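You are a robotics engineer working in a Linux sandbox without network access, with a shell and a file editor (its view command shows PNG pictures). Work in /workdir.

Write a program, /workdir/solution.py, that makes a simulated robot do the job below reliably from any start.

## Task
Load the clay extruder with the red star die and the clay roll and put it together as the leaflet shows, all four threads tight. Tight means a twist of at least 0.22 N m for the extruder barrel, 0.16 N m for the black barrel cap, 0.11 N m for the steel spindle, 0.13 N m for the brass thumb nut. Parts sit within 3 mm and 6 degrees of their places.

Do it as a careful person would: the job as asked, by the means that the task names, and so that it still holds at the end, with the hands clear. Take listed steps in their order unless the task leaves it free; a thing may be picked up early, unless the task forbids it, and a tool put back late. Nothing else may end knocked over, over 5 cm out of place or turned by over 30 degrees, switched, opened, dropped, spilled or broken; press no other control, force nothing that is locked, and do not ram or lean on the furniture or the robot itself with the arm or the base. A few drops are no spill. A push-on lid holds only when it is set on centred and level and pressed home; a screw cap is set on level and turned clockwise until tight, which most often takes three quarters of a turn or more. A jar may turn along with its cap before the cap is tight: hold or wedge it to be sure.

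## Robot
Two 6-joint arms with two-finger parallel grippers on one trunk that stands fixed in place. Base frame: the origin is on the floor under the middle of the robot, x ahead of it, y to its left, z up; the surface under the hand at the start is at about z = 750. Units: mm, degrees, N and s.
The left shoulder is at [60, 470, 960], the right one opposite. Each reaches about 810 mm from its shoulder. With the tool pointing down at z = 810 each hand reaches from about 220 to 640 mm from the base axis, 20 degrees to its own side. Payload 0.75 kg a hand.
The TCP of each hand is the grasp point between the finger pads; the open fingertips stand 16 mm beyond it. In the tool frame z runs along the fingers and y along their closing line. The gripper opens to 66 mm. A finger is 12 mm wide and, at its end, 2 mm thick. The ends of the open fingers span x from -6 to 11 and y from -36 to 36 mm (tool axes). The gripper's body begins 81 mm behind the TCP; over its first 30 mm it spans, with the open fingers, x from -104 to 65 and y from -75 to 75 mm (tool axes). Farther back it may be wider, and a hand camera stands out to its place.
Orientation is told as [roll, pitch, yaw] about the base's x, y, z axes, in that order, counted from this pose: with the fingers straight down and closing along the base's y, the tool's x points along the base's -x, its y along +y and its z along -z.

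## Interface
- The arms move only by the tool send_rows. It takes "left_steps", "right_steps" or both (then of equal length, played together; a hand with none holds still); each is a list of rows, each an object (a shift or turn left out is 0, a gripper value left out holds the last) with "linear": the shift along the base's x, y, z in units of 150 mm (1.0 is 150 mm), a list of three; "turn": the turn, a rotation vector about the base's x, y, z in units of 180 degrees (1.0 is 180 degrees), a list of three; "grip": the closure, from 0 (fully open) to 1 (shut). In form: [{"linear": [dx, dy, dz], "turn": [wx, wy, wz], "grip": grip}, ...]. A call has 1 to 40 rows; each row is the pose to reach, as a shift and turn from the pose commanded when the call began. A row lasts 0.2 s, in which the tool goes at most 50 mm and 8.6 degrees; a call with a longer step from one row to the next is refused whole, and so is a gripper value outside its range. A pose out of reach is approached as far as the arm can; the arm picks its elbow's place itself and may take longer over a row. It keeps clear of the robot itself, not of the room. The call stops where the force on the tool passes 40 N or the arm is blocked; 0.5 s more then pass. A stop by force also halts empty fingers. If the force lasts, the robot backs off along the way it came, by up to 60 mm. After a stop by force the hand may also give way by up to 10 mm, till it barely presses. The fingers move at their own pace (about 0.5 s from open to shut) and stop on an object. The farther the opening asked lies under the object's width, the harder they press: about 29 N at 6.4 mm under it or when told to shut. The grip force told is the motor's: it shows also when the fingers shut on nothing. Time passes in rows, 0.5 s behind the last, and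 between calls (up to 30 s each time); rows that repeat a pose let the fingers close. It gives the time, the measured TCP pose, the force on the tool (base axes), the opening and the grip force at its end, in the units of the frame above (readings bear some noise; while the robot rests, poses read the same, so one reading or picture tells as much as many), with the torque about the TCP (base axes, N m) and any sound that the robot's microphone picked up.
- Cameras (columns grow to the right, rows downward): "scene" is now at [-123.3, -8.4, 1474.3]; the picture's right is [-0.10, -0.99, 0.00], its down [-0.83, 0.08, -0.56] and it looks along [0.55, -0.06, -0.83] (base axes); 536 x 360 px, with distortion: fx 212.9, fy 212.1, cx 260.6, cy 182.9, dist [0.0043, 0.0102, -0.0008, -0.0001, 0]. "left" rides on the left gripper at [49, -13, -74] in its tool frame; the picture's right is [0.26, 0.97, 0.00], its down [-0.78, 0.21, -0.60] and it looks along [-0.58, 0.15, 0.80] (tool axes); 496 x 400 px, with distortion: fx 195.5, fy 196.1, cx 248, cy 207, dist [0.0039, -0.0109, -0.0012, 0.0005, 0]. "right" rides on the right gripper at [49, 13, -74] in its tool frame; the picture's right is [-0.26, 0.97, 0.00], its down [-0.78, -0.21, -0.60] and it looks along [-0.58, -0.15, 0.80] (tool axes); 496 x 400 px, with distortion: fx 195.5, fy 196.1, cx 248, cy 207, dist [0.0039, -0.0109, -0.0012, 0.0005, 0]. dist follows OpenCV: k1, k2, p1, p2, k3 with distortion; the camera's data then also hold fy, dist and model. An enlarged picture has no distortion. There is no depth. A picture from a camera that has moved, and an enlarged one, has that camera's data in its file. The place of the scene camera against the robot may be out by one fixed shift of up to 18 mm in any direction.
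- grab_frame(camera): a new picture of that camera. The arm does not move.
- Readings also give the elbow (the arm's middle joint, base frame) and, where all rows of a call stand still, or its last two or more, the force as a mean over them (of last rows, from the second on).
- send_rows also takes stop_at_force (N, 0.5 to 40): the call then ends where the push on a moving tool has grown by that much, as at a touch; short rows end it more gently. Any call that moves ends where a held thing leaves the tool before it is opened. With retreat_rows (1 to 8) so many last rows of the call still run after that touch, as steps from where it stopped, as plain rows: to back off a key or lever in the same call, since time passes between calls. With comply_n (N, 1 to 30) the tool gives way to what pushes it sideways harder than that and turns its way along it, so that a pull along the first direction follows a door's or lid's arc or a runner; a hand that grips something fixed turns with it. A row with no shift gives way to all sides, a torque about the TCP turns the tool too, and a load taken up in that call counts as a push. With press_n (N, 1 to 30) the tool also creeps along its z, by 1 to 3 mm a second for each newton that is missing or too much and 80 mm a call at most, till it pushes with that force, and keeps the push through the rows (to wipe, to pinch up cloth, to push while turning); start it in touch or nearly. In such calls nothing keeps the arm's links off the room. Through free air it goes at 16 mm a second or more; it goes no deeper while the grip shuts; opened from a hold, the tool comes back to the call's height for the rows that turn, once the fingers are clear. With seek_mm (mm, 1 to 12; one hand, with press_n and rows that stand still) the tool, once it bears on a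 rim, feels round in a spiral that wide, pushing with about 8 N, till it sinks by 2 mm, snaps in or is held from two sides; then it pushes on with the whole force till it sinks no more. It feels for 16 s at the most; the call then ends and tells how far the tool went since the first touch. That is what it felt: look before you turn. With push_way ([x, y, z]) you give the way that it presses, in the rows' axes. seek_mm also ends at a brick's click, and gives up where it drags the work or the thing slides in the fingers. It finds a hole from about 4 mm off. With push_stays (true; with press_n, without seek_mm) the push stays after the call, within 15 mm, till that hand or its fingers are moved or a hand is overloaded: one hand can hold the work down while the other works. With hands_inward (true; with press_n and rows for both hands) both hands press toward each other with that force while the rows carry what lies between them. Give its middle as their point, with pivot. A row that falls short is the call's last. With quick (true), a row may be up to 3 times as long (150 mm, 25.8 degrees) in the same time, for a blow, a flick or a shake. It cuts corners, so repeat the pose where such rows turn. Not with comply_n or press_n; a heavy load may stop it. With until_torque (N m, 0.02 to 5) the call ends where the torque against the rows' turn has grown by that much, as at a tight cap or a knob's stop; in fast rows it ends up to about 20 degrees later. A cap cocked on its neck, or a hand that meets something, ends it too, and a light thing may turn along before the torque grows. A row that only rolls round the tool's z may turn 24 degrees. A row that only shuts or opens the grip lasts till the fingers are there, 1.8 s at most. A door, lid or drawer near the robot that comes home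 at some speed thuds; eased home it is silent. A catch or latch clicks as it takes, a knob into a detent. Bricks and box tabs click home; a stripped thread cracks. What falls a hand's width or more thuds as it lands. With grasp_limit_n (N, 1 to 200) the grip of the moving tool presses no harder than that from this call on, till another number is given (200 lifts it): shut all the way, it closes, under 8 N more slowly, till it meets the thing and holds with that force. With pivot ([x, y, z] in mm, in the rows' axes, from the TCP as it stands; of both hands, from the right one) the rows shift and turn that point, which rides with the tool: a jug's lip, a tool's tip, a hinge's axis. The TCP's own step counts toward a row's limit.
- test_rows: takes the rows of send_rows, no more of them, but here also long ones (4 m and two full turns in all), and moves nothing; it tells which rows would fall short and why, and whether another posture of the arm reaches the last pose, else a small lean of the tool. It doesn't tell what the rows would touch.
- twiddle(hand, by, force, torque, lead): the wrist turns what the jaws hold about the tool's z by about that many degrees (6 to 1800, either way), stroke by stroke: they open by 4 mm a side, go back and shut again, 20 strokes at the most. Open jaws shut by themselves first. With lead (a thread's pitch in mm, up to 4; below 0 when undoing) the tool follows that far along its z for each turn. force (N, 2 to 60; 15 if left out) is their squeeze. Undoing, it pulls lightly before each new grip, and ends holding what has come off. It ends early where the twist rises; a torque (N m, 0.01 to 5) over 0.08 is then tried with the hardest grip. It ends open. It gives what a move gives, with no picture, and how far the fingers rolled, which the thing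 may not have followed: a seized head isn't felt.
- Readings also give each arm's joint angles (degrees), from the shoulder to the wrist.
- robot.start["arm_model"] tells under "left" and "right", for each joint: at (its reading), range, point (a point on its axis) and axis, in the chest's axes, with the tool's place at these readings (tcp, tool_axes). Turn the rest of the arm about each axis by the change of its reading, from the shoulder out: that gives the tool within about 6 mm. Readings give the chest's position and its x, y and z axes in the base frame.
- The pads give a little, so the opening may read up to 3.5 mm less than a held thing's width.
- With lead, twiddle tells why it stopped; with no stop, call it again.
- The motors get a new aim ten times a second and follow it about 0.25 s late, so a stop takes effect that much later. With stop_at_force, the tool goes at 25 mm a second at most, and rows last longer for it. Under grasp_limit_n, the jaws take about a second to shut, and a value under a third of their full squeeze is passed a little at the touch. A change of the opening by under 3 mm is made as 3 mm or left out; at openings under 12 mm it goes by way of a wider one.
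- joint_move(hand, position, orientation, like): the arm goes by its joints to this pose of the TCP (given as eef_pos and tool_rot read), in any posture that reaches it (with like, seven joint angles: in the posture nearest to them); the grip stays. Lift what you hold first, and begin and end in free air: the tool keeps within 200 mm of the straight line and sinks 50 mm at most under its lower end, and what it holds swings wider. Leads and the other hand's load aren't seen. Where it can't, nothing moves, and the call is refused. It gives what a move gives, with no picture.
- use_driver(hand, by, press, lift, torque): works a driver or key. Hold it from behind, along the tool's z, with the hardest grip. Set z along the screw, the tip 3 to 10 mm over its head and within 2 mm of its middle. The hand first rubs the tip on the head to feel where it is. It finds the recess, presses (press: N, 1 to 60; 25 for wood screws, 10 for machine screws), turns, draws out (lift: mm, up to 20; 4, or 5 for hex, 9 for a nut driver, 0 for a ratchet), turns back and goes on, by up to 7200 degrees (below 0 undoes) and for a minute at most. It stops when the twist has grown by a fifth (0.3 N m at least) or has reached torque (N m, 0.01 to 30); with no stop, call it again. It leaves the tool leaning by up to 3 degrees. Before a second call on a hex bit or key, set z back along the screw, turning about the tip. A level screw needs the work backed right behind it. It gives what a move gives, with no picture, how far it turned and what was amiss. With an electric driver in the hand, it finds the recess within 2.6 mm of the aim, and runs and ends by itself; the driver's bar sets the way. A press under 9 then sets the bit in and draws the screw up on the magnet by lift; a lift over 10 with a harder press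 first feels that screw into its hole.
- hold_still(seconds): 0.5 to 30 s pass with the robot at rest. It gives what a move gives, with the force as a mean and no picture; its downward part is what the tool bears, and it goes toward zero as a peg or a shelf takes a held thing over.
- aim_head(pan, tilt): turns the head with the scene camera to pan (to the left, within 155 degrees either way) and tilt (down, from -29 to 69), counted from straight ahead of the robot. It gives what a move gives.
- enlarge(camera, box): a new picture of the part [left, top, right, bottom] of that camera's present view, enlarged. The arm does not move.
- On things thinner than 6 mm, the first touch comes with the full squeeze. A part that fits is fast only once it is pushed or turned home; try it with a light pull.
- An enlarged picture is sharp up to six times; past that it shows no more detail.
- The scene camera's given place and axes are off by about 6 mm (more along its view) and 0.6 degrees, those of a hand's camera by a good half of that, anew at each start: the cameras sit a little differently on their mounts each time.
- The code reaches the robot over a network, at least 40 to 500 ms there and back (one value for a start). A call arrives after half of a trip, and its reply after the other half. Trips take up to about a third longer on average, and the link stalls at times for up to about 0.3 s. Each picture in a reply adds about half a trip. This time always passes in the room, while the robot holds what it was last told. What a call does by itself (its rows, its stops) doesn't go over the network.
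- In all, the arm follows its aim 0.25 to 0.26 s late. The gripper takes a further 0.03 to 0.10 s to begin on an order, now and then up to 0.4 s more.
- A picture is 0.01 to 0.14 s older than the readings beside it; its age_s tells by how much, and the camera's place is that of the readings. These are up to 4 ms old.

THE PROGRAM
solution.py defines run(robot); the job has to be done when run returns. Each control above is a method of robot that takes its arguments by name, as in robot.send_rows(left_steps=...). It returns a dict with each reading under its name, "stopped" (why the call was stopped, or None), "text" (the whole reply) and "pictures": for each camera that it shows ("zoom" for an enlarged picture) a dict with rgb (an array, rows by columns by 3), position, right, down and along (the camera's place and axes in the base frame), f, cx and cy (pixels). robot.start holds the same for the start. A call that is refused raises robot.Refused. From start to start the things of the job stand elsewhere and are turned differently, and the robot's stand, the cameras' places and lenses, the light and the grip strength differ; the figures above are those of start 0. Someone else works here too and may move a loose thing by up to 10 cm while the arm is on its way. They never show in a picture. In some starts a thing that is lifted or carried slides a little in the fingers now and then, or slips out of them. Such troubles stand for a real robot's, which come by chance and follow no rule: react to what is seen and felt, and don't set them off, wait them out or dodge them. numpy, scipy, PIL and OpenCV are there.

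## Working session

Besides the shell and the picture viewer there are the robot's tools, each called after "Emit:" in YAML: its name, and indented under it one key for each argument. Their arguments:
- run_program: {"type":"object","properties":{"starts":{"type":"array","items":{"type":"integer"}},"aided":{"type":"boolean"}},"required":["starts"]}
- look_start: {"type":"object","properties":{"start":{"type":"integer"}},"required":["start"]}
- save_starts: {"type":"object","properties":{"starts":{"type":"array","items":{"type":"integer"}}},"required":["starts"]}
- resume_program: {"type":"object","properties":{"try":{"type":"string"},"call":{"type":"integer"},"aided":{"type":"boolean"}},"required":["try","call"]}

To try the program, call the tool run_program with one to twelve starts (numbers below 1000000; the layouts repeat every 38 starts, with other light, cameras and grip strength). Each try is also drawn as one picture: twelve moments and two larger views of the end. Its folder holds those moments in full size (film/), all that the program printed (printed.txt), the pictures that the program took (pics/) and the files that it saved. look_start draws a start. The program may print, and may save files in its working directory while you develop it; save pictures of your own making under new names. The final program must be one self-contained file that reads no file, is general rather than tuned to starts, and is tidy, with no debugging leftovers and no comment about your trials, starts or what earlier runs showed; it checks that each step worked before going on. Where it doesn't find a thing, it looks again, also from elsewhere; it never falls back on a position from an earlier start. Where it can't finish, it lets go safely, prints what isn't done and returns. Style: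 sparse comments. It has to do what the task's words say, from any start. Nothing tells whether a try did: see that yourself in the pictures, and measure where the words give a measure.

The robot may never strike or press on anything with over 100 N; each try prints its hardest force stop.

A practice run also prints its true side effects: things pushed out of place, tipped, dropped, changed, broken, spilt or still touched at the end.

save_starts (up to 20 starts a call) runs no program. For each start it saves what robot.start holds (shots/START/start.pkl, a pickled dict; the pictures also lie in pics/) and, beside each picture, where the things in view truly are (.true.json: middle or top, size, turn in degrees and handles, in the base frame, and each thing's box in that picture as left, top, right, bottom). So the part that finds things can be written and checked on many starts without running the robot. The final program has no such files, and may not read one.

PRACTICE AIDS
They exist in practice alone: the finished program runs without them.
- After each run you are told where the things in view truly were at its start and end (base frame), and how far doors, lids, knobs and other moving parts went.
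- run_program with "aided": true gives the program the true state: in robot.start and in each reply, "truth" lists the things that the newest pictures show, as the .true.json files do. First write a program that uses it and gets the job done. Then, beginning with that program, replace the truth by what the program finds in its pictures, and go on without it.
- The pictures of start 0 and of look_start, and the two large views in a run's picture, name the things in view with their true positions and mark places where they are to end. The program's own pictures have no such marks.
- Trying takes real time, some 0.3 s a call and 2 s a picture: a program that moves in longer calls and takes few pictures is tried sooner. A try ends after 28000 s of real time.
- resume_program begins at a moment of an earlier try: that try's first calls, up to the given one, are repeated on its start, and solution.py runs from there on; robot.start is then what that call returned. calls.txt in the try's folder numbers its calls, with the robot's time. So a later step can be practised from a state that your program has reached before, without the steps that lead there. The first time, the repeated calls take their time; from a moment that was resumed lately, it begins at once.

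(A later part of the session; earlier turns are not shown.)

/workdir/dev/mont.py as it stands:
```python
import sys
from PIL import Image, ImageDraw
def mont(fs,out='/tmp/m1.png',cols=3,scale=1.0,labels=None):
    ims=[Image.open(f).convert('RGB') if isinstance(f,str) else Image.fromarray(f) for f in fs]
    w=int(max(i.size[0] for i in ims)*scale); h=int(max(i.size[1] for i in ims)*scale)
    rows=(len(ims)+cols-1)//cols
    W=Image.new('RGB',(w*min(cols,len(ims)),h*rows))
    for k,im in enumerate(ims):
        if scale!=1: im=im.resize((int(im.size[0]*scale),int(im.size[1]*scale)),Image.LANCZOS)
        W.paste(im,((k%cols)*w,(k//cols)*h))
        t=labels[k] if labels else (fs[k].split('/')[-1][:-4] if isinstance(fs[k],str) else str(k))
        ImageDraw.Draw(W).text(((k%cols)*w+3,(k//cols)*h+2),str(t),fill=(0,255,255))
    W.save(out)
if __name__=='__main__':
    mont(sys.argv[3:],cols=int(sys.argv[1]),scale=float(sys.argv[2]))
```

Emit:
run_program:
  starts: [392,393,394,395,396,397,398,399,400,401,419,445]

```text
start 392: the program ran to its end; ended at 1915 s after 1037 calls; force stops 1, the hardest at 40 N; side effects: none; picture: runs/075_start392/film.png
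truly, at the start (base frame, mm): extruder stand middle [550.0, 18.0, 797.0], turned -74.0 degrees; red star die middle [522.0, 334.0, 769.0], turned -33.0 degrees; red clay roll middle [334.0, 74.0, 788.0], turned 44.0 degrees; brass piston middle [493.0, 211.0, 772.0], turned 170.0 degrees; orange handle bar middle [340.0, -146.0, 766.0], turned 117.0 degrees; white catch slide middle [411.0, 12.0, 768.0], turned -14.0 degrees; extruder barrel middle [610.0, 171.0, 783.0], turned -39.0 degrees; black barrel cap middle [581.0, -376.0, 780.0], turned -138.0 degrees; steel spindle middle [503.0, -240.0, 775.0], turned 65.0 degrees; brass thumb nut middle [585.0, -130.0, 766.0], turned -31.0 degrees; blue round die middle [395.0, 140.0, 769.0], turned -90.0 degrees; yellow square die middle [395.0, 290.0, 769.0], turned -90.0 degrees; extruder ware board middle [490.0, -20.0, 763.0], turned -90.0 degrees
truly, at the end (base frame, mm): extruder stand middle [556.0, 10.0, 797.0], turned -74.0 degrees; red star die middle [556.0, 11.0, 835.0], turned 43.0 degrees; red clay roll middle [555.0, 10.0, 872.0], turned -124.0 degrees; brass piston middle [556.0, 10.0, 912.0], turned -123.0 degrees; orange handle bar middle [557.0, 10.0, 979.0], turned 149.0 degrees; white catch slide middle [542.0, 7.0, 780.0], turned -73.0 degrees; extruder barrel middle [556.0, 10.0, 868.0], turned 104.0 degrees; black barrel cap middle [556.0, 10.0, 923.0], turned -116.0 degrees; steel spindle middle [556.0, 10.0, 960.0], turned -121.0 degrees; brass thumb nut middle [556.0, 10.0, 991.0], turned 34.0 degrees; yellow square die middle [397.0, 289.0, 769.0], turned -90.0 degrees; blue round die middle [397.0, 139.0, 769.0], turned -90.0 degrees
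Setback: the left arm: stopped (left hand): the held thing left the tool; the commanded pose is now the measured one.
Setback: the clay roll needs another grip.
Setback: the left arm: stopped in row 9 (left hand): the force on the tool passed its limit at 40 N (the readings are from after the stop); the commanded pose is now the measured one.
Setback: the barrel cap is not between the fingers.
Setback: the right arm: stopped (right hand): the held thing left the tool; the commanded pose is now the measured one.
The extruder is loaded and put together.

start 393: the program ran to its end; ended at 1408 s after 875 calls; force stops 0; side effects: none; picture: runs/075_start393/film.png
truly, at the start (base frame, mm): extruder stand middle [514.0, 102.0, 797.0], turned -73.0 degrees; red star die middle [445.0, 347.0, 769.0], turned -68.0 degrees; red clay roll middle [457.0, -95.0, 788.0], turned 14.0 degrees; brass piston middle [340.0, 249.0, 772.0], turned -41.0 degrees; orange handle bar middle [437.0, -291.0, 766.0], turned 162.0 degrees; white catch slide middle [360.0, -40.0, 768.0], turned -94.0 degrees; extruder barrel middle [516.0, 365.0, 783.0], turned 100.0 degrees; black barrel cap middle [388.0, -127.0, 780.0], turned 175.0 degrees; steel spindle middle [584.0, -287.0, 775.0], turned -19.0 degrees; brass thumb nut middle [475.0, -157.0, 766.0], turned -70.0 degrees; blue round die middle [345.0, 190.0, 769.0], turned -90.0 degrees; extruder ware board middle [440.0, 30.0, 763.0], turned -90.0 degrees; yellow square die middle [345.0, 340.0, 769.0], turned -90.0 degrees
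truly, at the end (base frame, mm): extruder stand middle [515.0, 101.0, 797.0], turned -74.0 degrees; red star die middle [516.0, 101.0, 835.0], turned 44.0 degrees; red clay roll middle [516.0, 100.0, 872.0], turned 39.0 degrees; orange handle bar middle [515.0, 101.0, 979.0], turned -11.0 degrees; white catch slide middle [501.0, 96.0, 780.0], turned 106.0 degrees; extruder barrel middle [515.0, 101.0, 868.0], turned 171.0 degrees; black barrel cap middle [515.0, 101.0, 923.0], turned -165.0 degrees; brass thumb nut middle [515.0, 101.0, 991.0], turned 12.0 degrees; yellow square die middle [346.0, 340.0, 769.0], turned -90.0 degrees; blue round die middle [346.0, 190.0, 769.0], turned -90.0 degrees
Setback: the right arm: stopped in row 6 (right hand): the held thing left the tool; the commanded pose is now the measured one.
The extruder is loaded and put together.

start 394: the program ran to its end; ended at 1346 s after 946 calls; force stops 0; side effects: none; picture: runs/075_start394/film.png
truly, at the start (base frame, mm): extruder stand middle [500.0, 30.0, 797.0], turned -90.0 degrees; red star die middle [410.0, 172.0, 769.0], turned 11.0 degrees; red clay roll middle [569.0, 139.0, 788.0], turned -88.0 degrees; brass piston middle [471.0, 329.0, 772.0], turned 40.0 degrees; orange handle bar middle [311.0, -108.0, 766.0], turned 25.0 degrees; white catch slide middle [294.0, 18.0, 768.0], turned 14.0 degrees; extruder barrel middle [410.0, 264.0, 783.0], turned -9.0 degrees; black barrel cap middle [374.0, -246.0, 780.0], turned 31.0 degrees; steel spindle middle [577.0, -310.0, 775.0], turned 32.0 degrees; brass thumb nut middle [399.0, -164.0, 766.0], turned -70.0 degrees; blue round die middle [345.0, 190.0, 769.0], turned -90.0 degrees; extruder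 ware board middle [440.0, 30.0, 763.0], turned -90.0 degrees; yellow square die middle [345.0, 340.0, 769.0], turned -90.0 degrees; extruder leaflet middle [719.0, 15.0, 883.0], turned -88.0 degrees
truly, at the end (base frame, mm): extruder stand middle [500.0, 32.0, 797.0], turned -91.0 degrees; red star die middle [500.0, 32.0, 835.0], turned 7.0 degrees; red clay roll middle [500.0, 31.0, 872.0], turned -100.0 degrees; brass piston middle [500.0, 31.0, 912.0], turned 157.0 degrees; orange handle bar middle [500.0, 32.0, 979.0], turned 88.0 degrees; white catch slide middle [485.0, 33.0, 780.0], turned -90.0 degrees; extruder barrel middle [500.0, 32.0, 868.0], turned 95.0 degrees; black barrel cap middle [500.0, 32.0, 923.0], turned -99.0 degrees; steel spindle middle [500.0, 32.0, 960.0], turned -95.0 degrees; brass thumb nut middle [500.0, 32.0, 991.0], turned 147.0 degrees; yellow square die middle [346.0, 340.0, 769.0], turned -90.0 degrees; blue round die middle [346.0, 190.0, 769.0], turned -90.0 degrees
Setback: the right arm: stopped in row 8 (right hand): the held thing left the tool; the commanded pose is now the measured one.
Setback: the thumb nut is not where it was.
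Setback: the left arm: stopped (left hand): the held thing left the tool; the commanded pose is now the measured one.
Setback: the right arm: stopped in row 5 (right hand): the held thing left the tool; the commanded pose is now the measured one.
Setback: the thumb nut needs another grip.
The extruder is loaded and put together.

start 395: the program ran to its end; ended at 1337 s after 758 calls; force stops 0; side effects: none; picture: runs/075_start395/film.png
truly, at the start (base frame, mm): extruder stand middle [550.0, 80.0, 797.0], turned -90.0 degrees; red star die middle [557.0, 335.0, 769.0], turned -95.0 degrees; red clay roll middle [566.0, 281.0, 788.0], turned 14.0 degrees; brass piston middle [311.0, 356.0, 762.0], turned 28.0 degrees; orange handle bar middle [353.0, -139.0, 766.0], turned -113.0 degrees; white catch slide middle [404.0, 24.0, 768.0], turned 111.0 degrees; extruder barrel middle [569.0, 219.0, 783.0], turned 45.0 degrees; black barrel cap middle [521.0, -134.0, 780.0], turned -26.0 degrees; steel spindle middle [441.0, -185.0, 775.0], turned 49.0 degrees; brass thumb nut middle [311.0, -2.0, 756.0], turned 106.0 degrees; blue round die middle [395.0, 240.0, 769.0], turned -90.0 degrees; extruder ware board middle [490.0, 80.0, 763.0], turned -90.0 degrees; yellow square die middle [395.0, 390.0, 769.0], turned -90.0 degrees
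truly, at the end (base frame, mm): extruder stand middle [551.0, 80.0, 797.0], turned -90.0 degrees; red star die middle [552.0, 79.0, 835.0], turned -26.0 degrees; red clay roll middle [552.0, 80.0, 872.0], turned -5.0 degrees; orange handle bar middle [552.0, 80.0, 979.0], turned -83.0 degrees; white catch slide middle [537.0, 79.0, 780.0], turned 89.0 degrees; extruder barrel middle [551.0, 80.0, 868.0], turned 167.0 degrees; black barrel cap middle [551.0, 80.0, 923.0], turned -108.0 degrees; steel spindle middle [551.0, 80.0, 960.0], turned -83.0 degrees; brass thumb nut middle [551.0, 80.0, 991.0], turned -118.0 degrees; yellow square die middle [396.0, 390.0, 769.0], turned -90.0 degrees; blue round die middle [396.0, 240.0, 769.0], turned -90.0 degrees
The extruder is loaded and put together.

start 396: the program ran to its end; ended at 1602 s after 865 calls; force stops 0; side effects: none; picture: runs/075_start396/film.png
truly, at the start (base frame, mm): extruder stand middle [600.0, 30.0, 797.0], turned -90.0 degrees; red star die middle [365.0, 252.0, 760.0], turned 138.0 degrees; red clay roll middle [501.0, 336.0, 788.0], turned 102.0 degrees; brass piston middle [649.0, 194.0, 772.0], turned -16.0 degrees; orange handle bar middle [412.0, -206.0, 766.0], turned 163.0 degrees; white catch slide middle [460.0, 84.0, 768.0], turned -22.0 degrees; extruder barrel middle [610.0, 253.0, 783.0], turned -90.0 degrees; black barrel cap middle [514.0, -106.0, 780.0], turned -69.0 degrees; steel spindle middle [726.0, -267.0, 765.0], turned 105.0 degrees; brass thumb nut middle [368.0, -2.0, 762.0], turned -91.0 degrees; blue round die middle [445.0, 190.0, 769.0], turned -90.0 degrees; yellow square die middle [445.0, 340.0, 769.0], turned -90.0 degrees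; extruder ware board middle [540.0, 30.0, 763.0], turned -90.0 degrees
truly, at the end (base frame, mm): extruder stand middle [597.0, 30.0, 797.0], turned -93.0 degrees; red clay roll middle [598.0, 28.0, 872.0], turned 35.0 degrees; brass piston middle [597.0, 29.0, 912.0], turned -71.0 degrees; orange handle bar middle [597.0, 30.0, 979.0], turned 178.0 degrees; white catch slide middle [582.0, 30.0, 780.0], turned 87.0 degrees; extruder barrel middle [597.0, 30.0, 868.0], turned 94.0 degrees; black barrel cap middle [597.0, 30.0, 923.0], turned -47.0 degrees; brass thumb nut middle [597.0, 30.0, 991.0], turned 30.0 degrees; yellow square die middle [446.0, 339.0, 769.0], turned -90.0 degrees; blue round die middle [446.0, 189.0, 769.0], turned -90.0 degrees
The extruder is loaded and put together.

start 397: the program ran to its end; ended at 1383 s after 773 calls; force stops 0; side effects: none; picture: runs/075_start397/film.png
truly, at the start (base frame, mm): extruder stand middle [500.0, 80.0, 797.0], turned -90.0 degrees; red star die middle [452.0, 241.0, 769.0], turned -73.0 degrees; red clay roll middle [542.0, 339.0, 788.0], turned 52.0 degrees; brass piston middle [382.0, 176.0, 772.0], turned 1.0 degrees; orange handle bar middle [312.0, -198.0, 766.0], turned 9.0 degrees; white catch slide middle [310.0, -59.0, 768.0], turned 14.0 degrees; extruder barrel middle [555.0, 246.0, 783.0], turned 10.0 degrees; black barrel cap middle [472.0, -94.0, 780.0], turned 104.0 degrees; steel spindle middle [501.0, -180.0, 775.0], turned -104.0 degrees; brass thumb nut middle [450.0, -216.0, 766.0], turned 69.0 degrees; extruder ware board middle [440.0, 80.0, 763.0], turned -90.0 degrees; blue round die middle [345.0, 240.0, 769.0], turned -90.0 degrees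; yellow square die middle [345.0, 390.0, 769.0], turned -90.0 degrees
truly, at the end (base frame, mm): extruder stand middle [499.0, 82.0, 797.0], turned -91.0 degrees; red star die middle [499.0, 82.0, 835.0], turned -86.0 degrees; red clay roll middle [500.0, 82.0, 872.0], turned 25.0 degrees; brass piston middle [499.0, 82.0, 912.0], turned -129.0 degrees; orange handle bar middle [499.0, 82.0, 979.0], turned -113.0 degrees; white catch slide middle [484.0, 81.0, 780.0], turned 89.0 degrees; extruder barrel middle [499.0, 82.0, 868.0], turned 122.0 degrees; black barrel cap middle [499.0, 82.0, 923.0], turned -163.0 degrees; steel spindle middle [499.0, 82.0, 960.0], turned -112.0 degrees; brass thumb nut middle [499.0, 82.0, 991.0], turned 99.0 degrees; yellow square die middle [345.0, 390.0, 769.0], turned -90.0 degrees; blue round die middle [345.0, 240.0, 769.0], turned -90.0 degrees
The extruder is loaded and put together.

start 398: the program ran to its end; ended at 1378 s after 824 calls; force stops 0; side effects: none; picture: runs/075_start398/film.png
truly, at the start (base frame, mm): extruder stand middle [550.0, -20.0, 797.0], turned -90.0 degrees; red star die middle [453.0, 166.0, 769.0], turned -61.0 degrees; red clay roll middle [492.0, 323.0, 788.0], turned -90.0 degrees; brass piston middle [509.0, 265.0, 772.0], turned -100.0 degrees; orange handle bar middle [441.0, -226.0, 766.0], turned -35.0 degrees; white catch slide middle [402.0, -102.0, 768.0], turned -13.0 degrees; extruder barrel middle [402.0, 37.0, 783.0], turned 78.0 degrees; black barrel cap middle [683.0, -302.0, 770.0], turned -156.0 degrees; steel spindle middle [344.0, -282.0, 775.0], turned -4.0 degrees; brass thumb nut middle [453.0, -318.0, 766.0], turned -12.0 degrees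; blue round die middle [395.0, 140.0, 769.0], turned -90.0 degrees; yellow square die middle [395.0, 290.0, 769.0], turned -90.0 degrees; extruder ware board middle [490.0, -20.0, 763.0], turned -90.0 degrees
truly, at the end (base frame, mm): extruder stand middle [551.0, -21.0, 797.0], turned -91.0 degrees; red star die middle [552.0, -22.0, 835.0], turned 28.0 degrees; red clay roll middle [551.0, -21.0, 872.0], turned 129.0 degrees; brass piston middle [551.0, -22.0, 912.0], turned 138.0 degrees; orange handle bar middle [552.0, -22.0, 979.0], turned 84.0 degrees; white catch slide middle [536.0, -21.0, 780.0], turned 88.0 degrees; extruder barrel middle [551.0, -21.0, 868.0], turned 51.0 degrees; black barrel cap middle [551.0, -21.0, 923.0], turned -92.0 degrees; steel spindle middle [551.0, -21.0, 960.0], turned -96.0 degrees; brass thumb nut middle [551.0, -21.0, 991.0], turned 10.0 degrees; yellow square die middle [395.0, 290.0, 769.0], turned -90.0 degrees; blue round die middle [395.0, 140.0, 769.0], turned -90.0 degrees
Setback: the right arm: stopped (right hand): the held thing left the tool; the commanded pose is now the measured one.
The extruder is loaded and put together.

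start 399: the program ran to its end; ended at 1392 s after 1372 calls; force stops 0; side effects: none; picture: runs/075_start399/film.png
truly, at the start (base frame, mm): extruder stand middle [550.0, -20.0, 797.0], turned -90.0 degrees; red star die middle [621.0, 258.0, 769.0], turned -106.0 degrees; red clay roll middle [624.0, 144.0, 788.0], turned -63.0 degrees; brass piston middle [311.0, 122.0, 762.0], turned 169.0 degrees; orange handle bar middle [500.0, -336.0, 766.0], turned 130.0 degrees; white catch slide middle [370.0, -15.0, 768.0], turned 118.0 degrees; extruder barrel middle [463.0, 298.0, 783.0], turned 13.0 degrees; black barrel cap middle [525.0, -179.0, 780.0], turned 92.0 degrees; steel spindle middle [309.0, -254.0, 765.0], turned -103.0 degrees; brass thumb nut middle [450.0, -141.0, 766.0], turned -19.0 degrees; blue round die middle [395.0, 140.0, 769.0], turned -90.0 degrees; yellow square die middle [395.0, 290.0, 769.0], turned -90.0 degrees; extruder ware board middle [490.0, -20.0, 763.0], turned -90.0 degrees
truly, at the end (base frame, mm): extruder stand middle [551.0, -20.0, 797.0], turned -90.0 degrees; red star die middle [551.0, -20.0, 835.0], turned -80.0 degrees; red clay roll middle [551.0, -19.0, 872.0], turned -78.0 degrees; brass piston middle [551.0, -20.0, 912.0], turned -55.0 degrees; orange handle bar middle [500.0, -336.0, 766.0], turned 130.0 degrees; white catch slide middle [370.0, -15.0, 768.0], turned 118.0 degrees; extruder barrel middle [551.0, -20.0, 868.0], turned 169.0 degrees; black barrel cap middle [664.0, 122.0, 780.0], turned -109.0 degrees; steel spindle middle [366.0, -134.0, 775.0], turned -30.0 degrees; brass thumb nut middle [450.0, -141.0, 766.0], turned -19.0 degrees; yellow square die middle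 [394.0, 290.0, 769.0], turned -90.0 degrees; blue round die middle [395.0, 140.0, 769.0], turned -90.0 degrees
Setback: the right arm: stopped (right hand): the held thing left the tool; the commanded pose is now the measured one.
Setback: the barrel cap is not where it should be.
Setback: the barrel cap is not where it should be.
Setback: the barrel cap is not where it should be.
Setback: the barrel cap is not where it should be.
Setback: the barrel cap is not where it should be.
Setback: the barrel cap is not where it should be.
Setback: the barrel cap is not where it should be.
Setback: the barrel cap is not where it should be.
Stopped, because the barrel cap is not where it should be. Not done: barrel cap, spindle, handle bar, thumb nut, catch slide.

start 400: the program ran to its end; ended at 1547 s after 795 calls; force stops 0; side effects: none; picture: runs/075_start400/film.png
truly, at the start (base frame, mm): extruder stand middle [550.0, -20.0, 797.0], turned -90.0 degrees; red star die middle [609.0, 270.0, 769.0], turned -10.0 degrees; red clay roll middle [383.0, 225.0, 788.0], turned 117.0 degrees; brass piston middle [586.0, 211.0, 772.0], turned 28.0 degrees; orange handle bar middle [462.0, -328.0, 766.0], turned -67.0 degrees; white catch slide middle [327.0, -165.0, 767.0], turned 2.0 degrees; extruder barrel middle [382.0, -7.0, 783.0], turned 174.0 degrees; black barrel cap middle [542.0, -313.0, 780.0], turned 80.0 degrees; steel spindle middle [668.0, -298.0, 765.0], turned -152.0 degrees; brass thumb nut middle [365.0, -82.0, 766.0], turned 8.0 degrees; blue round die middle [395.0, 140.0, 769.0], turned -90.0 degrees; extruder ware board middle [490.0, -20.0, 763.0], turned -90.0 degrees; yellow square die middle [395.0, 290.0, 769.0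], turned -90.0 degrees
truly, at the end (base frame, mm): extruder stand middle [550.0, -21.0, 797.0], turned -91.0 degrees; red star die middle [550.0, -21.0, 835.0], turned -98.0 degrees; red clay roll middle [549.0, -21.0, 872.0], turned -125.0 degrees; brass piston middle [550.0, -21.0, 912.0], turned 71.0 degrees; orange handle bar middle [550.0, -21.0, 979.0], turned -136.0 degrees; white catch slide middle [535.0, -19.0, 780.0], turned -91.0 degrees; extruder barrel middle [550.0, -21.0, 868.0], turned -158.0 degrees; black barrel cap middle [550.0, -21.0, 923.0], turned -1.0 degrees; steel spindle middle [550.0, -21.0, 960.0], turned -134.0 degrees; brass thumb nut middle [550.0, -21.0, 991.0], turned -94.0 degrees; yellow square die middle [395.0, 291.0, 769.0], turned -90.0 degrees; blue round die middle [395.0, 141.0, 769.0], turned -90.0 degrees
Setback: the spindle is not between the fingers.
The extruder is loaded and put together.

start 401: the program ran to its end; ended at 1353 s after 849 calls; force stops 0; side effects: none; picture: runs/075_start401/film.png
truly, at the start (base frame, mm): extruder stand middle [517.0, -26.0, 797.0], turned -179.0 degrees; red star die middle [623.0, 218.0, 760.0], turned -62.0 degrees; red clay roll middle [473.0, 294.0, 788.0], turned -3.0 degrees; brass piston middle [548.0, 242.0, 772.0], turned 124.0 degrees; orange handle bar middle [551.0, -187.0, 766.0], turned 108.0 degrees; white catch slide middle [396.0, -241.0, 768.0], turned -178.0 degrees; extruder barrel middle [561.0, 117.0, 783.0], turned 20.0 degrees; black barrel cap middle [486.0, -305.0, 780.0], turned -68.0 degrees; steel spindle middle [622.0, -283.0, 765.0], turned 118.0 degrees; brass thumb nut middle [553.0, -378.0, 766.0],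 turned 171.0 degrees; blue round die middle [354.0, 125.0, 769.0], turned -91.0 degrees; yellow square die middle [355.0, 275.0, 769.0], turned -91.0 degrees; extruder ware board middle [447.0, -36.0, 763.0], turned -91.0 degrees; extruder leaflet middle [712.0, -38.0, 883.0], turned -91.0 degrees
truly, at the end (base frame, mm): extruder stand middle [519.0, -25.0, 797.0], turned -180.0 degrees; red star die middle [519.0, -25.0, 835.0], turned -125.0 degrees; red clay roll middle [519.0, -25.0, 872.0], turned -140.0 degrees; brass piston middle [518.0, -25.0, 912.0], turned -177.0 degrees; orange handle bar middle [519.0, -25.0, 979.0], turned 36.0 degrees; white catch slide middle [520.0, -11.0, 780.0], turned -179.0 degrees; extruder barrel middle [519.0, -25.0, 868.0], turned -164.0 degrees; black barrel cap middle [519.0, -25.0, 923.0], turned -159.0 degrees; steel spindle middle [519.0, -25.0, 960.0], turned -145.0 degrees; brass thumb nut middle [519.0, -25.0, 991.0], turned 103.0 degrees; yellow square die middle [356.0, 276.0, 769.0], turned -91.0 degrees; blue round die middle [354.0, 126.0, 769.0], turned -91.0 degrees
The extruder is loaded and put together.

start 419: the program ran to its end; ended at 1254 s after 787 calls; force stops 0; side effects: none; picture: runs/075_start419/film.png
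truly, at the start (base frame, mm): extruder stand middle [550.0, -20.0, 797.0], turned -90.0 degrees; red star die middle [319.0, 232.0, 760.0], turned 125.0 degrees; red clay roll middle [408.0, 84.0, 788.0], turned -77.0 degrees; brass piston middle [580.0, 257.0, 772.0], turned 107.0 degrees; orange handle bar middle [521.0, -329.0, 766.0], turned -85.0 degrees; white catch slide middle [576.0, 136.0, 768.0], turned 50.0 degrees; extruder barrel middle [470.0, 309.0, 783.0], turned -14.0 degrees; black barrel cap middle [499.0, -164.0, 780.0], turned 7.0 degrees; steel spindle middle [604.0, -314.0, 775.0], turned 105.0 degrees; brass thumb nut middle [336.0, -131.0, 766.0], turned 54.0 degrees; blue round die middle [395.0, 140.0, 769.0], turned -90.0 degrees; extruder ware board middle [490.0, -20.0, 763.0], turned -90.0 degrees; yellow square die middle [395.0, 290.0, 769.0], turned -90.0 degrees; extruder leaflet middle [774.0, -4.0, 883.0], turned -92.0 degrees
truly, at the end (base frame, mm): extruder stand middle [551.0, -19.0, 797.0], turned -91.0 degrees; red clay roll middle [551.0, -20.0, 872.0], turned -52.0 degrees; brass piston middle [551.0, -18.0, 912.0], turned 18.0 degrees; orange handle bar middle [552.0, -19.0, 979.0], turned -177.0 degrees; white catch slide middle [536.0, -18.0, 780.0], turned 88.0 degrees; extruder barrel middle [551.0, -19.0, 868.0], turned 113.0 degrees; black barrel cap middle [551.0, -19.0, 923.0], turned -73.0 degrees; brass thumb nut middle [551.0, -19.0, 991.0], turned 170.0 degrees; yellow square die middle [396.0, 290.0, 769.0], turned -90.0 degrees; blue round die middle [396.0, 140.0, 769.0], turned -90.0 degrees
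The extruder is loaded and put together.

start 445: the program ran to its end; ended at 1877 s after 1030 calls; force stops 0; side effects: none; picture: runs/075_start445/film.png
truly, at the start (base frame, mm): extruder stand middle [559.0, 0.0, 797.0], turned 89.0 degrees; red star die middle [364.0, 227.0, 769.0], turned -1.0 degrees; red clay roll middle [566.0, 258.0, 788.0], turned -162.0 degrees; brass piston middle [505.0, 329.0, 772.0], turned -150.0 degrees; orange handle bar middle [314.0, -149.0, 760.0], turned 90.0 degrees; white catch slide middle [348.0, 5.0, 768.0], turned 85.0 degrees; extruder barrel middle [402.0, -108.0, 783.0], turned 5.0 degrees; black barrel cap middle [532.0, -128.0, 780.0], turned -54.0 degrees; steel spindle middle [644.0, -301.0, 775.0], turned 14.0 degrees; brass thumb nut middle [329.0, -242.0, 766.0], turned 92.0 degrees; blue round die middle [389.0, 174.0, 769.0], turned -90.0 degrees; extruder ware board middle [485.0, 14.0, 763.0], turned -90.0 degrees; yellow square die middle [389.0, 324.0, 769.0], turned -90.0 degrees
truly, at the end (base frame, mm): extruder stand middle [558.0, -6.0, 797.0], turned 86.0 degrees; red clay roll middle [559.0, -6.0, 872.0], turned -102.0 degrees; brass piston middle [559.0, -6.0, 912.0], turned 78.0 degrees; orange handle bar middle [558.0, -7.0, 979.0], turned 60.0 degrees; white catch slide middle [573.0, -6.0, 780.0], turned 86.0 degrees; extruder barrel middle [558.0, -6.0, 868.0], turned -123.0 degrees; black barrel cap middle [558.0, -6.0, 923.0], turned -154.0 degrees; steel spindle middle [558.0, -6.0, 960.0], turned -121.0 degrees; brass thumb nut middle [558.0, -6.0, 991.0], turned 75.0 degrees; yellow square die middle [390.0, 323.0, 769.0], turned -90.0 degrees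; blue round die middle [391.0, 173.0, 769.0], turned -90.0 degrees
Setback: the left arm: stopped (left hand): the held thing left the tool; the commanded pose is now the measured one.
Setback: the red star die needs another grip.
Setback: the right arm: stopped in row 7 (right hand): the held thing left the tool; the commanded pose is now the measured one.
Setback: the spindle needs another grip.
The extruder is loaded and put together.
```

```bash
cd /workdir/runs/075_start399; ls film; awk '{print $1,$2,$4}' calls.txt | awk '{if($3!=p){if(n>1)printf "x%d ",n; printf "%s@%s:%s ",$1,int($2),substr($3,1,5); n=0} n++; p=$3}' | tr ' ' '\n' | awk -F'[@:]' '/@/{t=$2} t>480 && t<800' | tr '\n' ' '
```

```text
00_0s.png
01_51s.png
02_87s.png
03_149s.png
04_209s.png
05_340s.png
06_473s.png
07_687s.png
08_812s.png
09_1006s.png
10_1176s.png
11_1392s.png
342@485:hold_ x2 344@486:enlar 345@489:joint x2 347@491:hold_ 348@491:enlar 349@492:joint 350@493:hold_ x2 352@495:enlar 353@496:send_ x6 359@502:hold_ 360@503:enlar 361@504:hold_ 362@504:enlar 363@505:send_ x3 366@511:joint 367@511:enlar x17 384@518:send_ 385@520:joint 386@521:hold_ 387@521:enlar 388@522:send_ x8 396@532:hold_ x2 398@533:enlar 399@535:joint 400@536:hold_ 401@537:send_ x3 404@543:joint 405@543:enlar x16 421@550:send_ 422@553:joint 423@554:hold_ 424@554:enlar 425@556:send_ x7 432@565:hold_ x2 434@566:enlar 435@569:joint 436@570:hold_ 437@570:enlar 438@571:joint 439@572:hold_ x2 441@573:enlar 442@575:send_ x22 464@646:hold_ 465@646:enlar 466@647:send_ 467@649:joint x2 469@651:hold_ 470@651:enlar 471@652:joint 472@653:hold_ x2 474@655:enlar 475@656:send_ x22 497@727:hold_ 498@727:enlar 499@728:send_ 500@730:joint 501@731:hold_ 502@731:enlar 503@732:joint x2 505@734:hold_ x2 507@736:enlar 508@737:send_ x54 
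```

View /workdir/runs/075_start399/film.png

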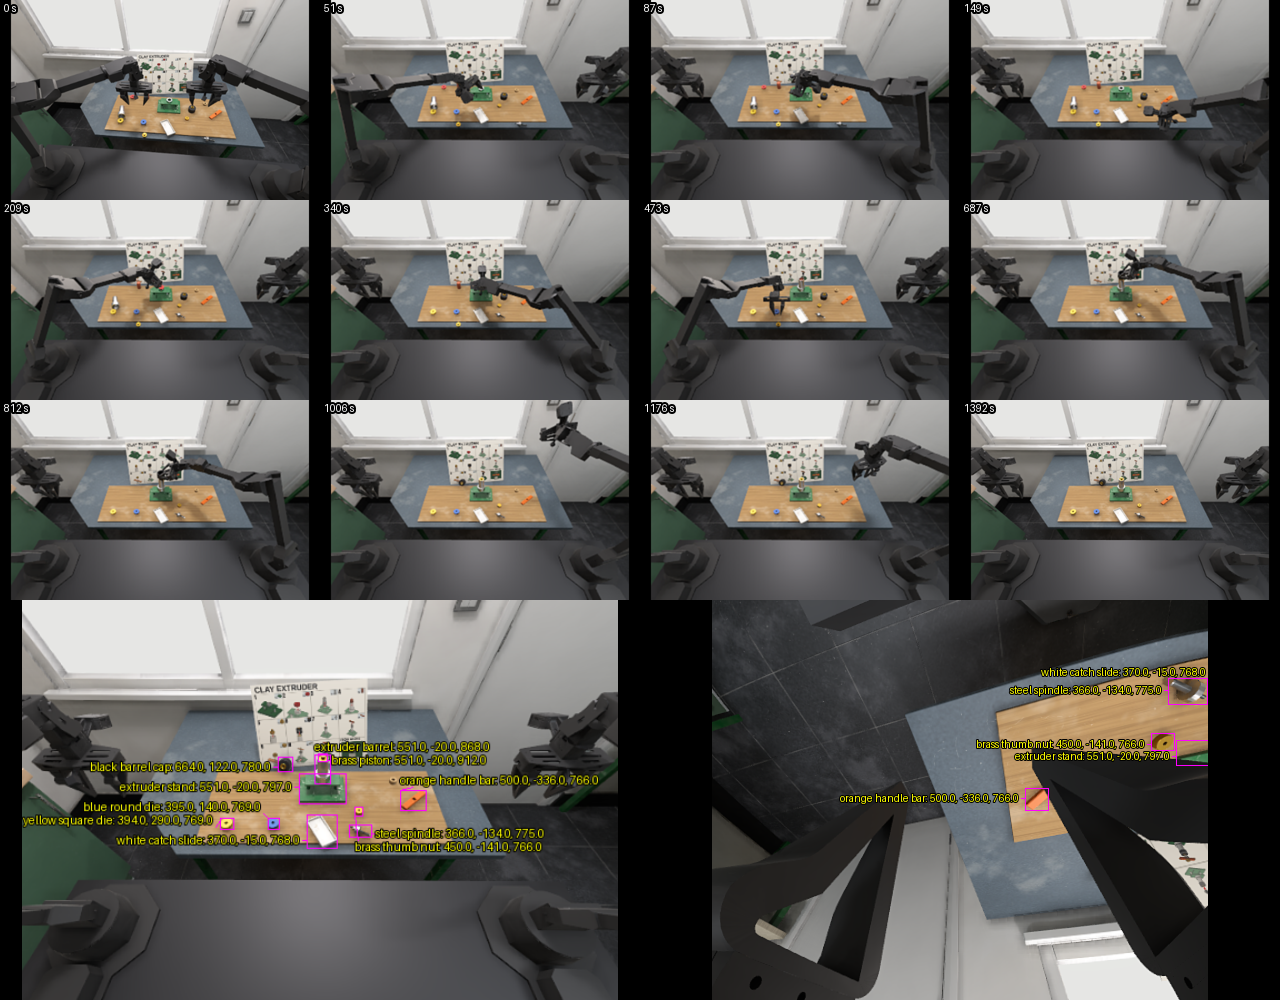

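```bash
cd /workdir/runs/075_start399; awk '{print $1,$2,$4}' calls.txt | awk '{if($3!=p){if(n>1)printf "x%d ",n; printf "%s@%s:%s ",$1,int($2),substr($3,1,5); n=0} n++; p=$3}' | tr ' ' '\n' | awk -F'[@:]' '/@/{t=$2} t>735 && t<1010' | tr '\n' ' '; echo; ls pics | grep png | sort -n | awk -F_ '$1>440 && $1<720' | sed 's/_zoom.png//' | tr '\n' ' '
```

```text
507@736:enlar 508@737:send_ x54 562@924:hold_ 563@924:enlar 564@925:hold_ 565@925:enlar 566@927:send_ x5 571@934:joint 572@935:hold_ 573@936:enlar 574@937:send_ x3 577@942:joint 578@942:enlar x27 605@954:joint 606@955:hold_ 607@955:enlar x18 625@963:joint 626@964:hold_ 627@964:enlar x17 644@972:joint x2 646@974:hold_ 647@975:enlar x17 664@983:joint 665@984:hold_ 666@984:enlar x17 683@992:send_ 684@995:joint x2 686@998:hold_ 687@999:enlar 688@1000:send_ x3 691@1005:joint x2 693@1008:enlar x27 
444 451 452 453 454 455 456 457 458 459 460 461 462 463 464 465 466 471 481 484 488 514 520 524 550 554 559 619 621 629 634 635 636 637 638 639 640 641 642 643 644 645 646 647 648 649 650 651 652 653 654 655 656 657 658 659 660 664 665 666 667 668 669 670 671 672 673 674 675 676 677 678 679 680 681 684 685 686 687 688 689 690 691 692 693 694 695 696 697 698 699 700 704 705 706 707 708 709 710 711 712 713 714 715 716 717 718 719 
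```

```bash
cd /workdir/runs/075_start399/pics; python3 ../../../dev/mont.py 4 0.6 471_zoom.png 481_zoom.png 484_zoom.png 488_zoom.png 514_zoom.png 520_zoom.png 524_zoom.png 550_zoom.png 554_zoom.png 559_zoom.png 619_zoom.png 621_zoom.png 629_zoom.png 640_zoom.png 642_zoom.png 650_zoom.png
```

```text
(no output)
```

View /tmp/m1.png

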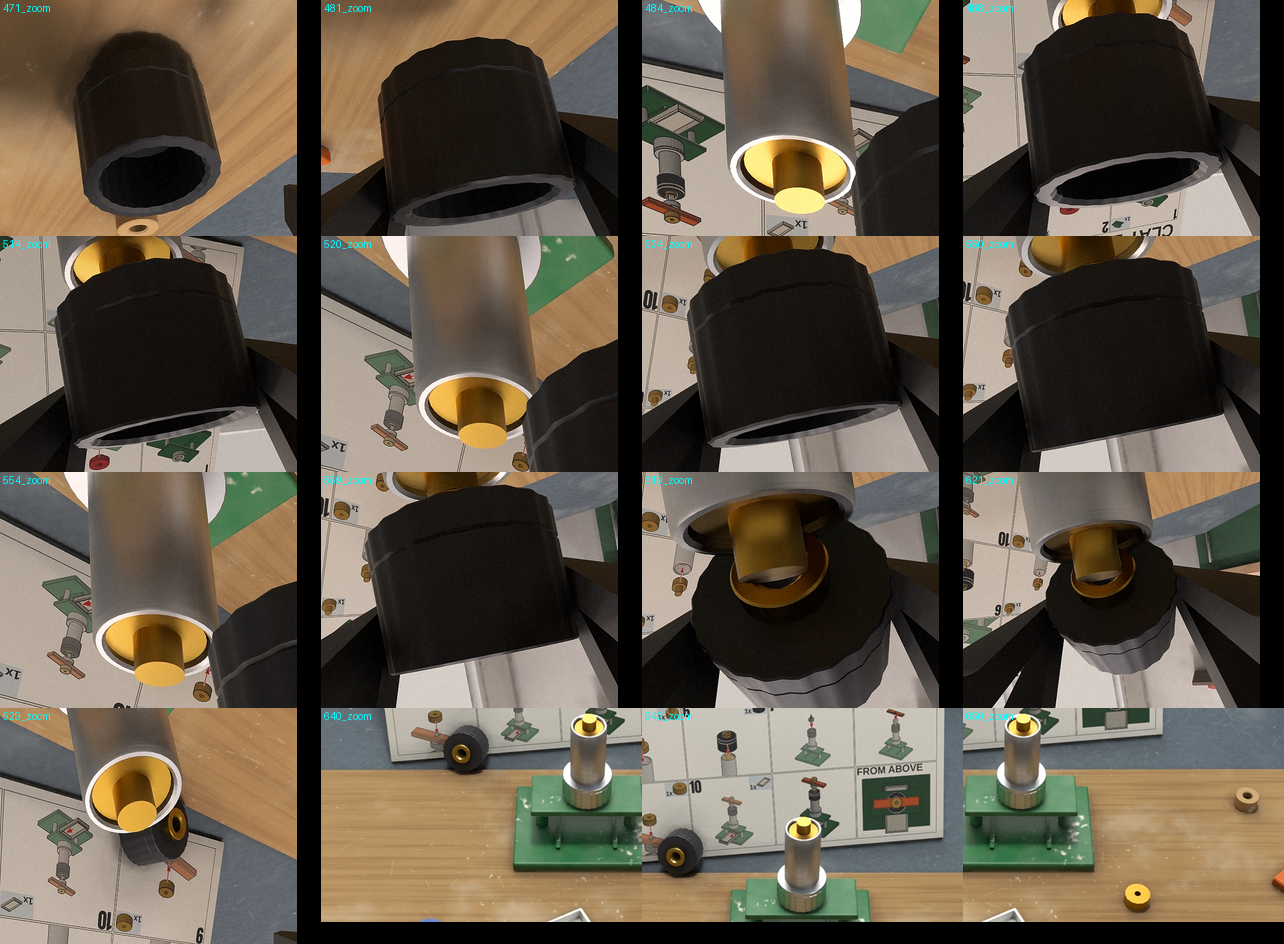

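```bash
cd /workdir/runs/075_start392; grep -n -i "stop" calls.txt | cut -c1-150 | head; awk '{print $1,$2,$4}' calls.txt | awk '{if($3!=p){if(n>1)printf "x%d ",n; printf "%s@%s:%s ",$1,int($2),substr($3,1,5); n=0} n++; p=$3}' | tr ' ' '\n' | awk -F'[@:]' '/@/{t=$2} t>380 && t<1000' | tr '\n' ' '; cd /workdir/dev; sed -n '/^def tones/,/^class Look/p' src/30_shapes.py src/60_survey.py src/20_board.py | head -90
```

```text
244@473:joint 245@474:enlar x17 262@488:send_ 263@491:joint 264@492:hold_ 265@493:enlar 266@495:send_ x7 273@507:hold_ x2 275@509:enlar 276@512:joint 277@513:hold_ 278@515:send_ x3 281@522:joint 282@522:enlar x16 298@538:send_ 299@541:joint 300@543:hold_ 301@543:enlar 302@546:send_ x3 305@553:joint 306@553:enlar x16 322@569:send_ 323@572:joint 324@573:send_ x7 331@587:joint 332@588:enlar x16 348@610:send_ 349@613:joint x2 351@616:hold_ 352@616:enlar 353@622:joint 354@623:hold_ 355@624:enlar 356@626:send_ x6 362@636:hold_ x2 364@638:enlar 365@641:joint x3 368@646:hold_ 369@647:enlar 370@650:joint x2 372@652:hold_ x2 374@654:enlar 375@656:send_ x10 385@670:hold_ 386@670:enlar 387@672:hold_ 388@672:enlar 389@674:send_ x3 392@682:joint 393@682:enlar x17 410@696:send_ 411@699:joint 412@700:hold_ 413@701:enlar 414@703:send_ x6 420@712:hold_ x2 422@714:enlar 423@718:joint x2 425@720:hold_ 426@721:enlar 427@722:joint 428@724:hold_ x2 430@725:enlar 431@727:send_ x11 442@742:hold_ 443@743:enlar 444@744:hold_ 445@745:enlar 446@746:send_ x3 449@754:joint 450@754:enlar x17 467@769:send_ 468@772:joint 469@774:hold_ 470@774:enlar 471@776:send_ x7 478@787:hold_ x2 480@789:enlar 481@791:joint x2 483@794:hold_ 484@795:enlar 485@796:joint 486@798:hold_ x2 488@800:enlar 489@802:send_ x11 500@819:hold_ 501@820:enlar 502@822:send_ x4 506@831:joint 507@832:send_ 508@836:joint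 x2 510@840:hold_ 511@841:enlar 512@843:joint x2 514@847:send_ x25 539@967:joint x2 541@969:enlar x27 568@994:joint 569@995:hold_ 570@995:enlar x17 def tones(rgb):
    """Log brightness of green, and the log ratios red/green and green/blue."""
    log = np.log(rgb.astype(np.float32) + 8)
    return log[..., 1], log[..., 0] - log[..., 1], log[..., 1] - log[..., 2]


def true_tones(rgb, wood):
    """Tones freed of the camera's colour cast, which shows in the colour that it gives the board."""
    (light, red, yellow), (_, wood_red, wood_yellow) = tones(rgb), tones(wood)
    return light, red - wood_red + 0.21, yellow - wood_yellow + 0.36


def woody(rgb, wood):
    light, red, yellow = true_tones(cv2.GaussianBlur(rgb, (0, 0), 0.8), wood)
    return ((light > 3.8) & (red > 0.07) & (red < 0.5) & (yellow > 0.12) & (yellow < 0.75)
            & (red < 1.1 * yellow + 0.05) & (red > 0.3 * yellow))


def erode(mask, size):
    return cv2.erode(mask.astype(np.uint8), np.ones((size, size), np.uint8)) > 0


def masked_blur(image, mask, sigma):
    mask = mask.astype(np.float32)
    return cv2.GaussianBlur(image * mask, (0, 0), sigma) / np.maximum(cv2.GaussianBlur(mask, (0, 0), sigma), 1e-3)


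def grain(image, mask, sigma):
    """Band-passed texture of even contrast."""
    band = masked_blur(image, mask, sigma) - masked_blur(image, mask, 3 * sigma)
    weight = cv2.blur(mask.astype(np.float32), (31, 31))
    power = cv2.blur(band * band * mask, (31, 31)) / np.maximum(weight, 1e-3)
    return band / (np.sqrt(np.maximum(power, 0)) + 0.003)


def plane_grid(half, step, z):
    x, y = np.meshgrid(np.arange(-half[0], half[0] + 1e-6, step), np.arange(-half[1], half[1] + 1e-6, step),
                       indexing="ij")
    return np.stack([x, y, np.full_like(x, z)], -1)


class Board:
    """Finds the board, fixes the scene camera by its edges and keeps a top view of its grain."""

    CELL = 1.25

    def __init__(self, head):
        self.frame = self.find(head.wide())
        self.tiles = self.tiles_of(head)
        self.fit_edges(head)
        local = plane_grid(BOARD_HALF + 50, self.CELL, 0.0)
        self.grid = carry(self.frame, local)
        self.top = np.zeros(local.shape, np.uint8)
        best = np.zeros(local.shape[:2])
        for tile in self.tiles:
            uv = tile.project(self.grid)
            better = tile.margin(uv) > best
            self.top[better], best[better] = tile.sample(uv)[better], tile.margin(uv)[better]
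        inside = (np.abs(local[..., :2]) < BOARD_HALF).all(-1)
        self.wood = np.median(self.top[inside & (best > 0)], 0)
        self.bare = erode(woody(self.top, self.wood) & inside, 3)

    def colour(self, view):
        """The colour of the wood in this picture."""
        uv, wood = view.project(self.grid[::4, ::4]), self.wood
        seen = view.sample(uv)
        bare = self.bare[::4, ::4] & (view.margin(uv) > 0) & (sum(tones(seen)[1:]) > 0.15) & (seen.max(2) > 60)
        for _ in range(2):
            if bare.sum() > 50:
                wood = np.median(seen[bare], 0)
                bare &= woody(seen, wood)
        return wood

    def tiles_of(self, camera, wide=False):
        """Enlarged pictures of the board, or of the table round it too."""
        corners = block_corners(-130, 130, -143, 143, 0, 0)
        spots = itertools.product((-95, 95, 285)[:2 + wide], (-330, -110, 110, 330, -550, 550)[:4 + 2 * wide])
        tiles = [camera.close_up(carry(self.frame, corners + [x, y, 0])) for x, y in spots]
        return [tile for tile in tiles if tile is not None]

    @staticmethod
    def find(view):
        grey, best = np.median(view.rgb, (0, 1)), (0.0, None)
        for yaw in np.arange(-20, 20.1, 1.0):
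            frame = pose((480, 0, BOARD_Z), (0, 0, yaw))
            grid = carry(frame, plane_grid((380, 720), 4.0, 0.0))
            uv = view.project(grid)
            wood = (woody(view.sample(uv), grey * WOOD_ON_GREY) & (view.margin(uv) > 0)).astype(np.float32)
            inner, outer = (cv2.blur(wood, size, borderType=cv2.BORDER_CONSTANT) for size in ((201, 81), (211, 91)))
            score = 2 * inner - outer * 211 * 91 / (201 * 81)
```

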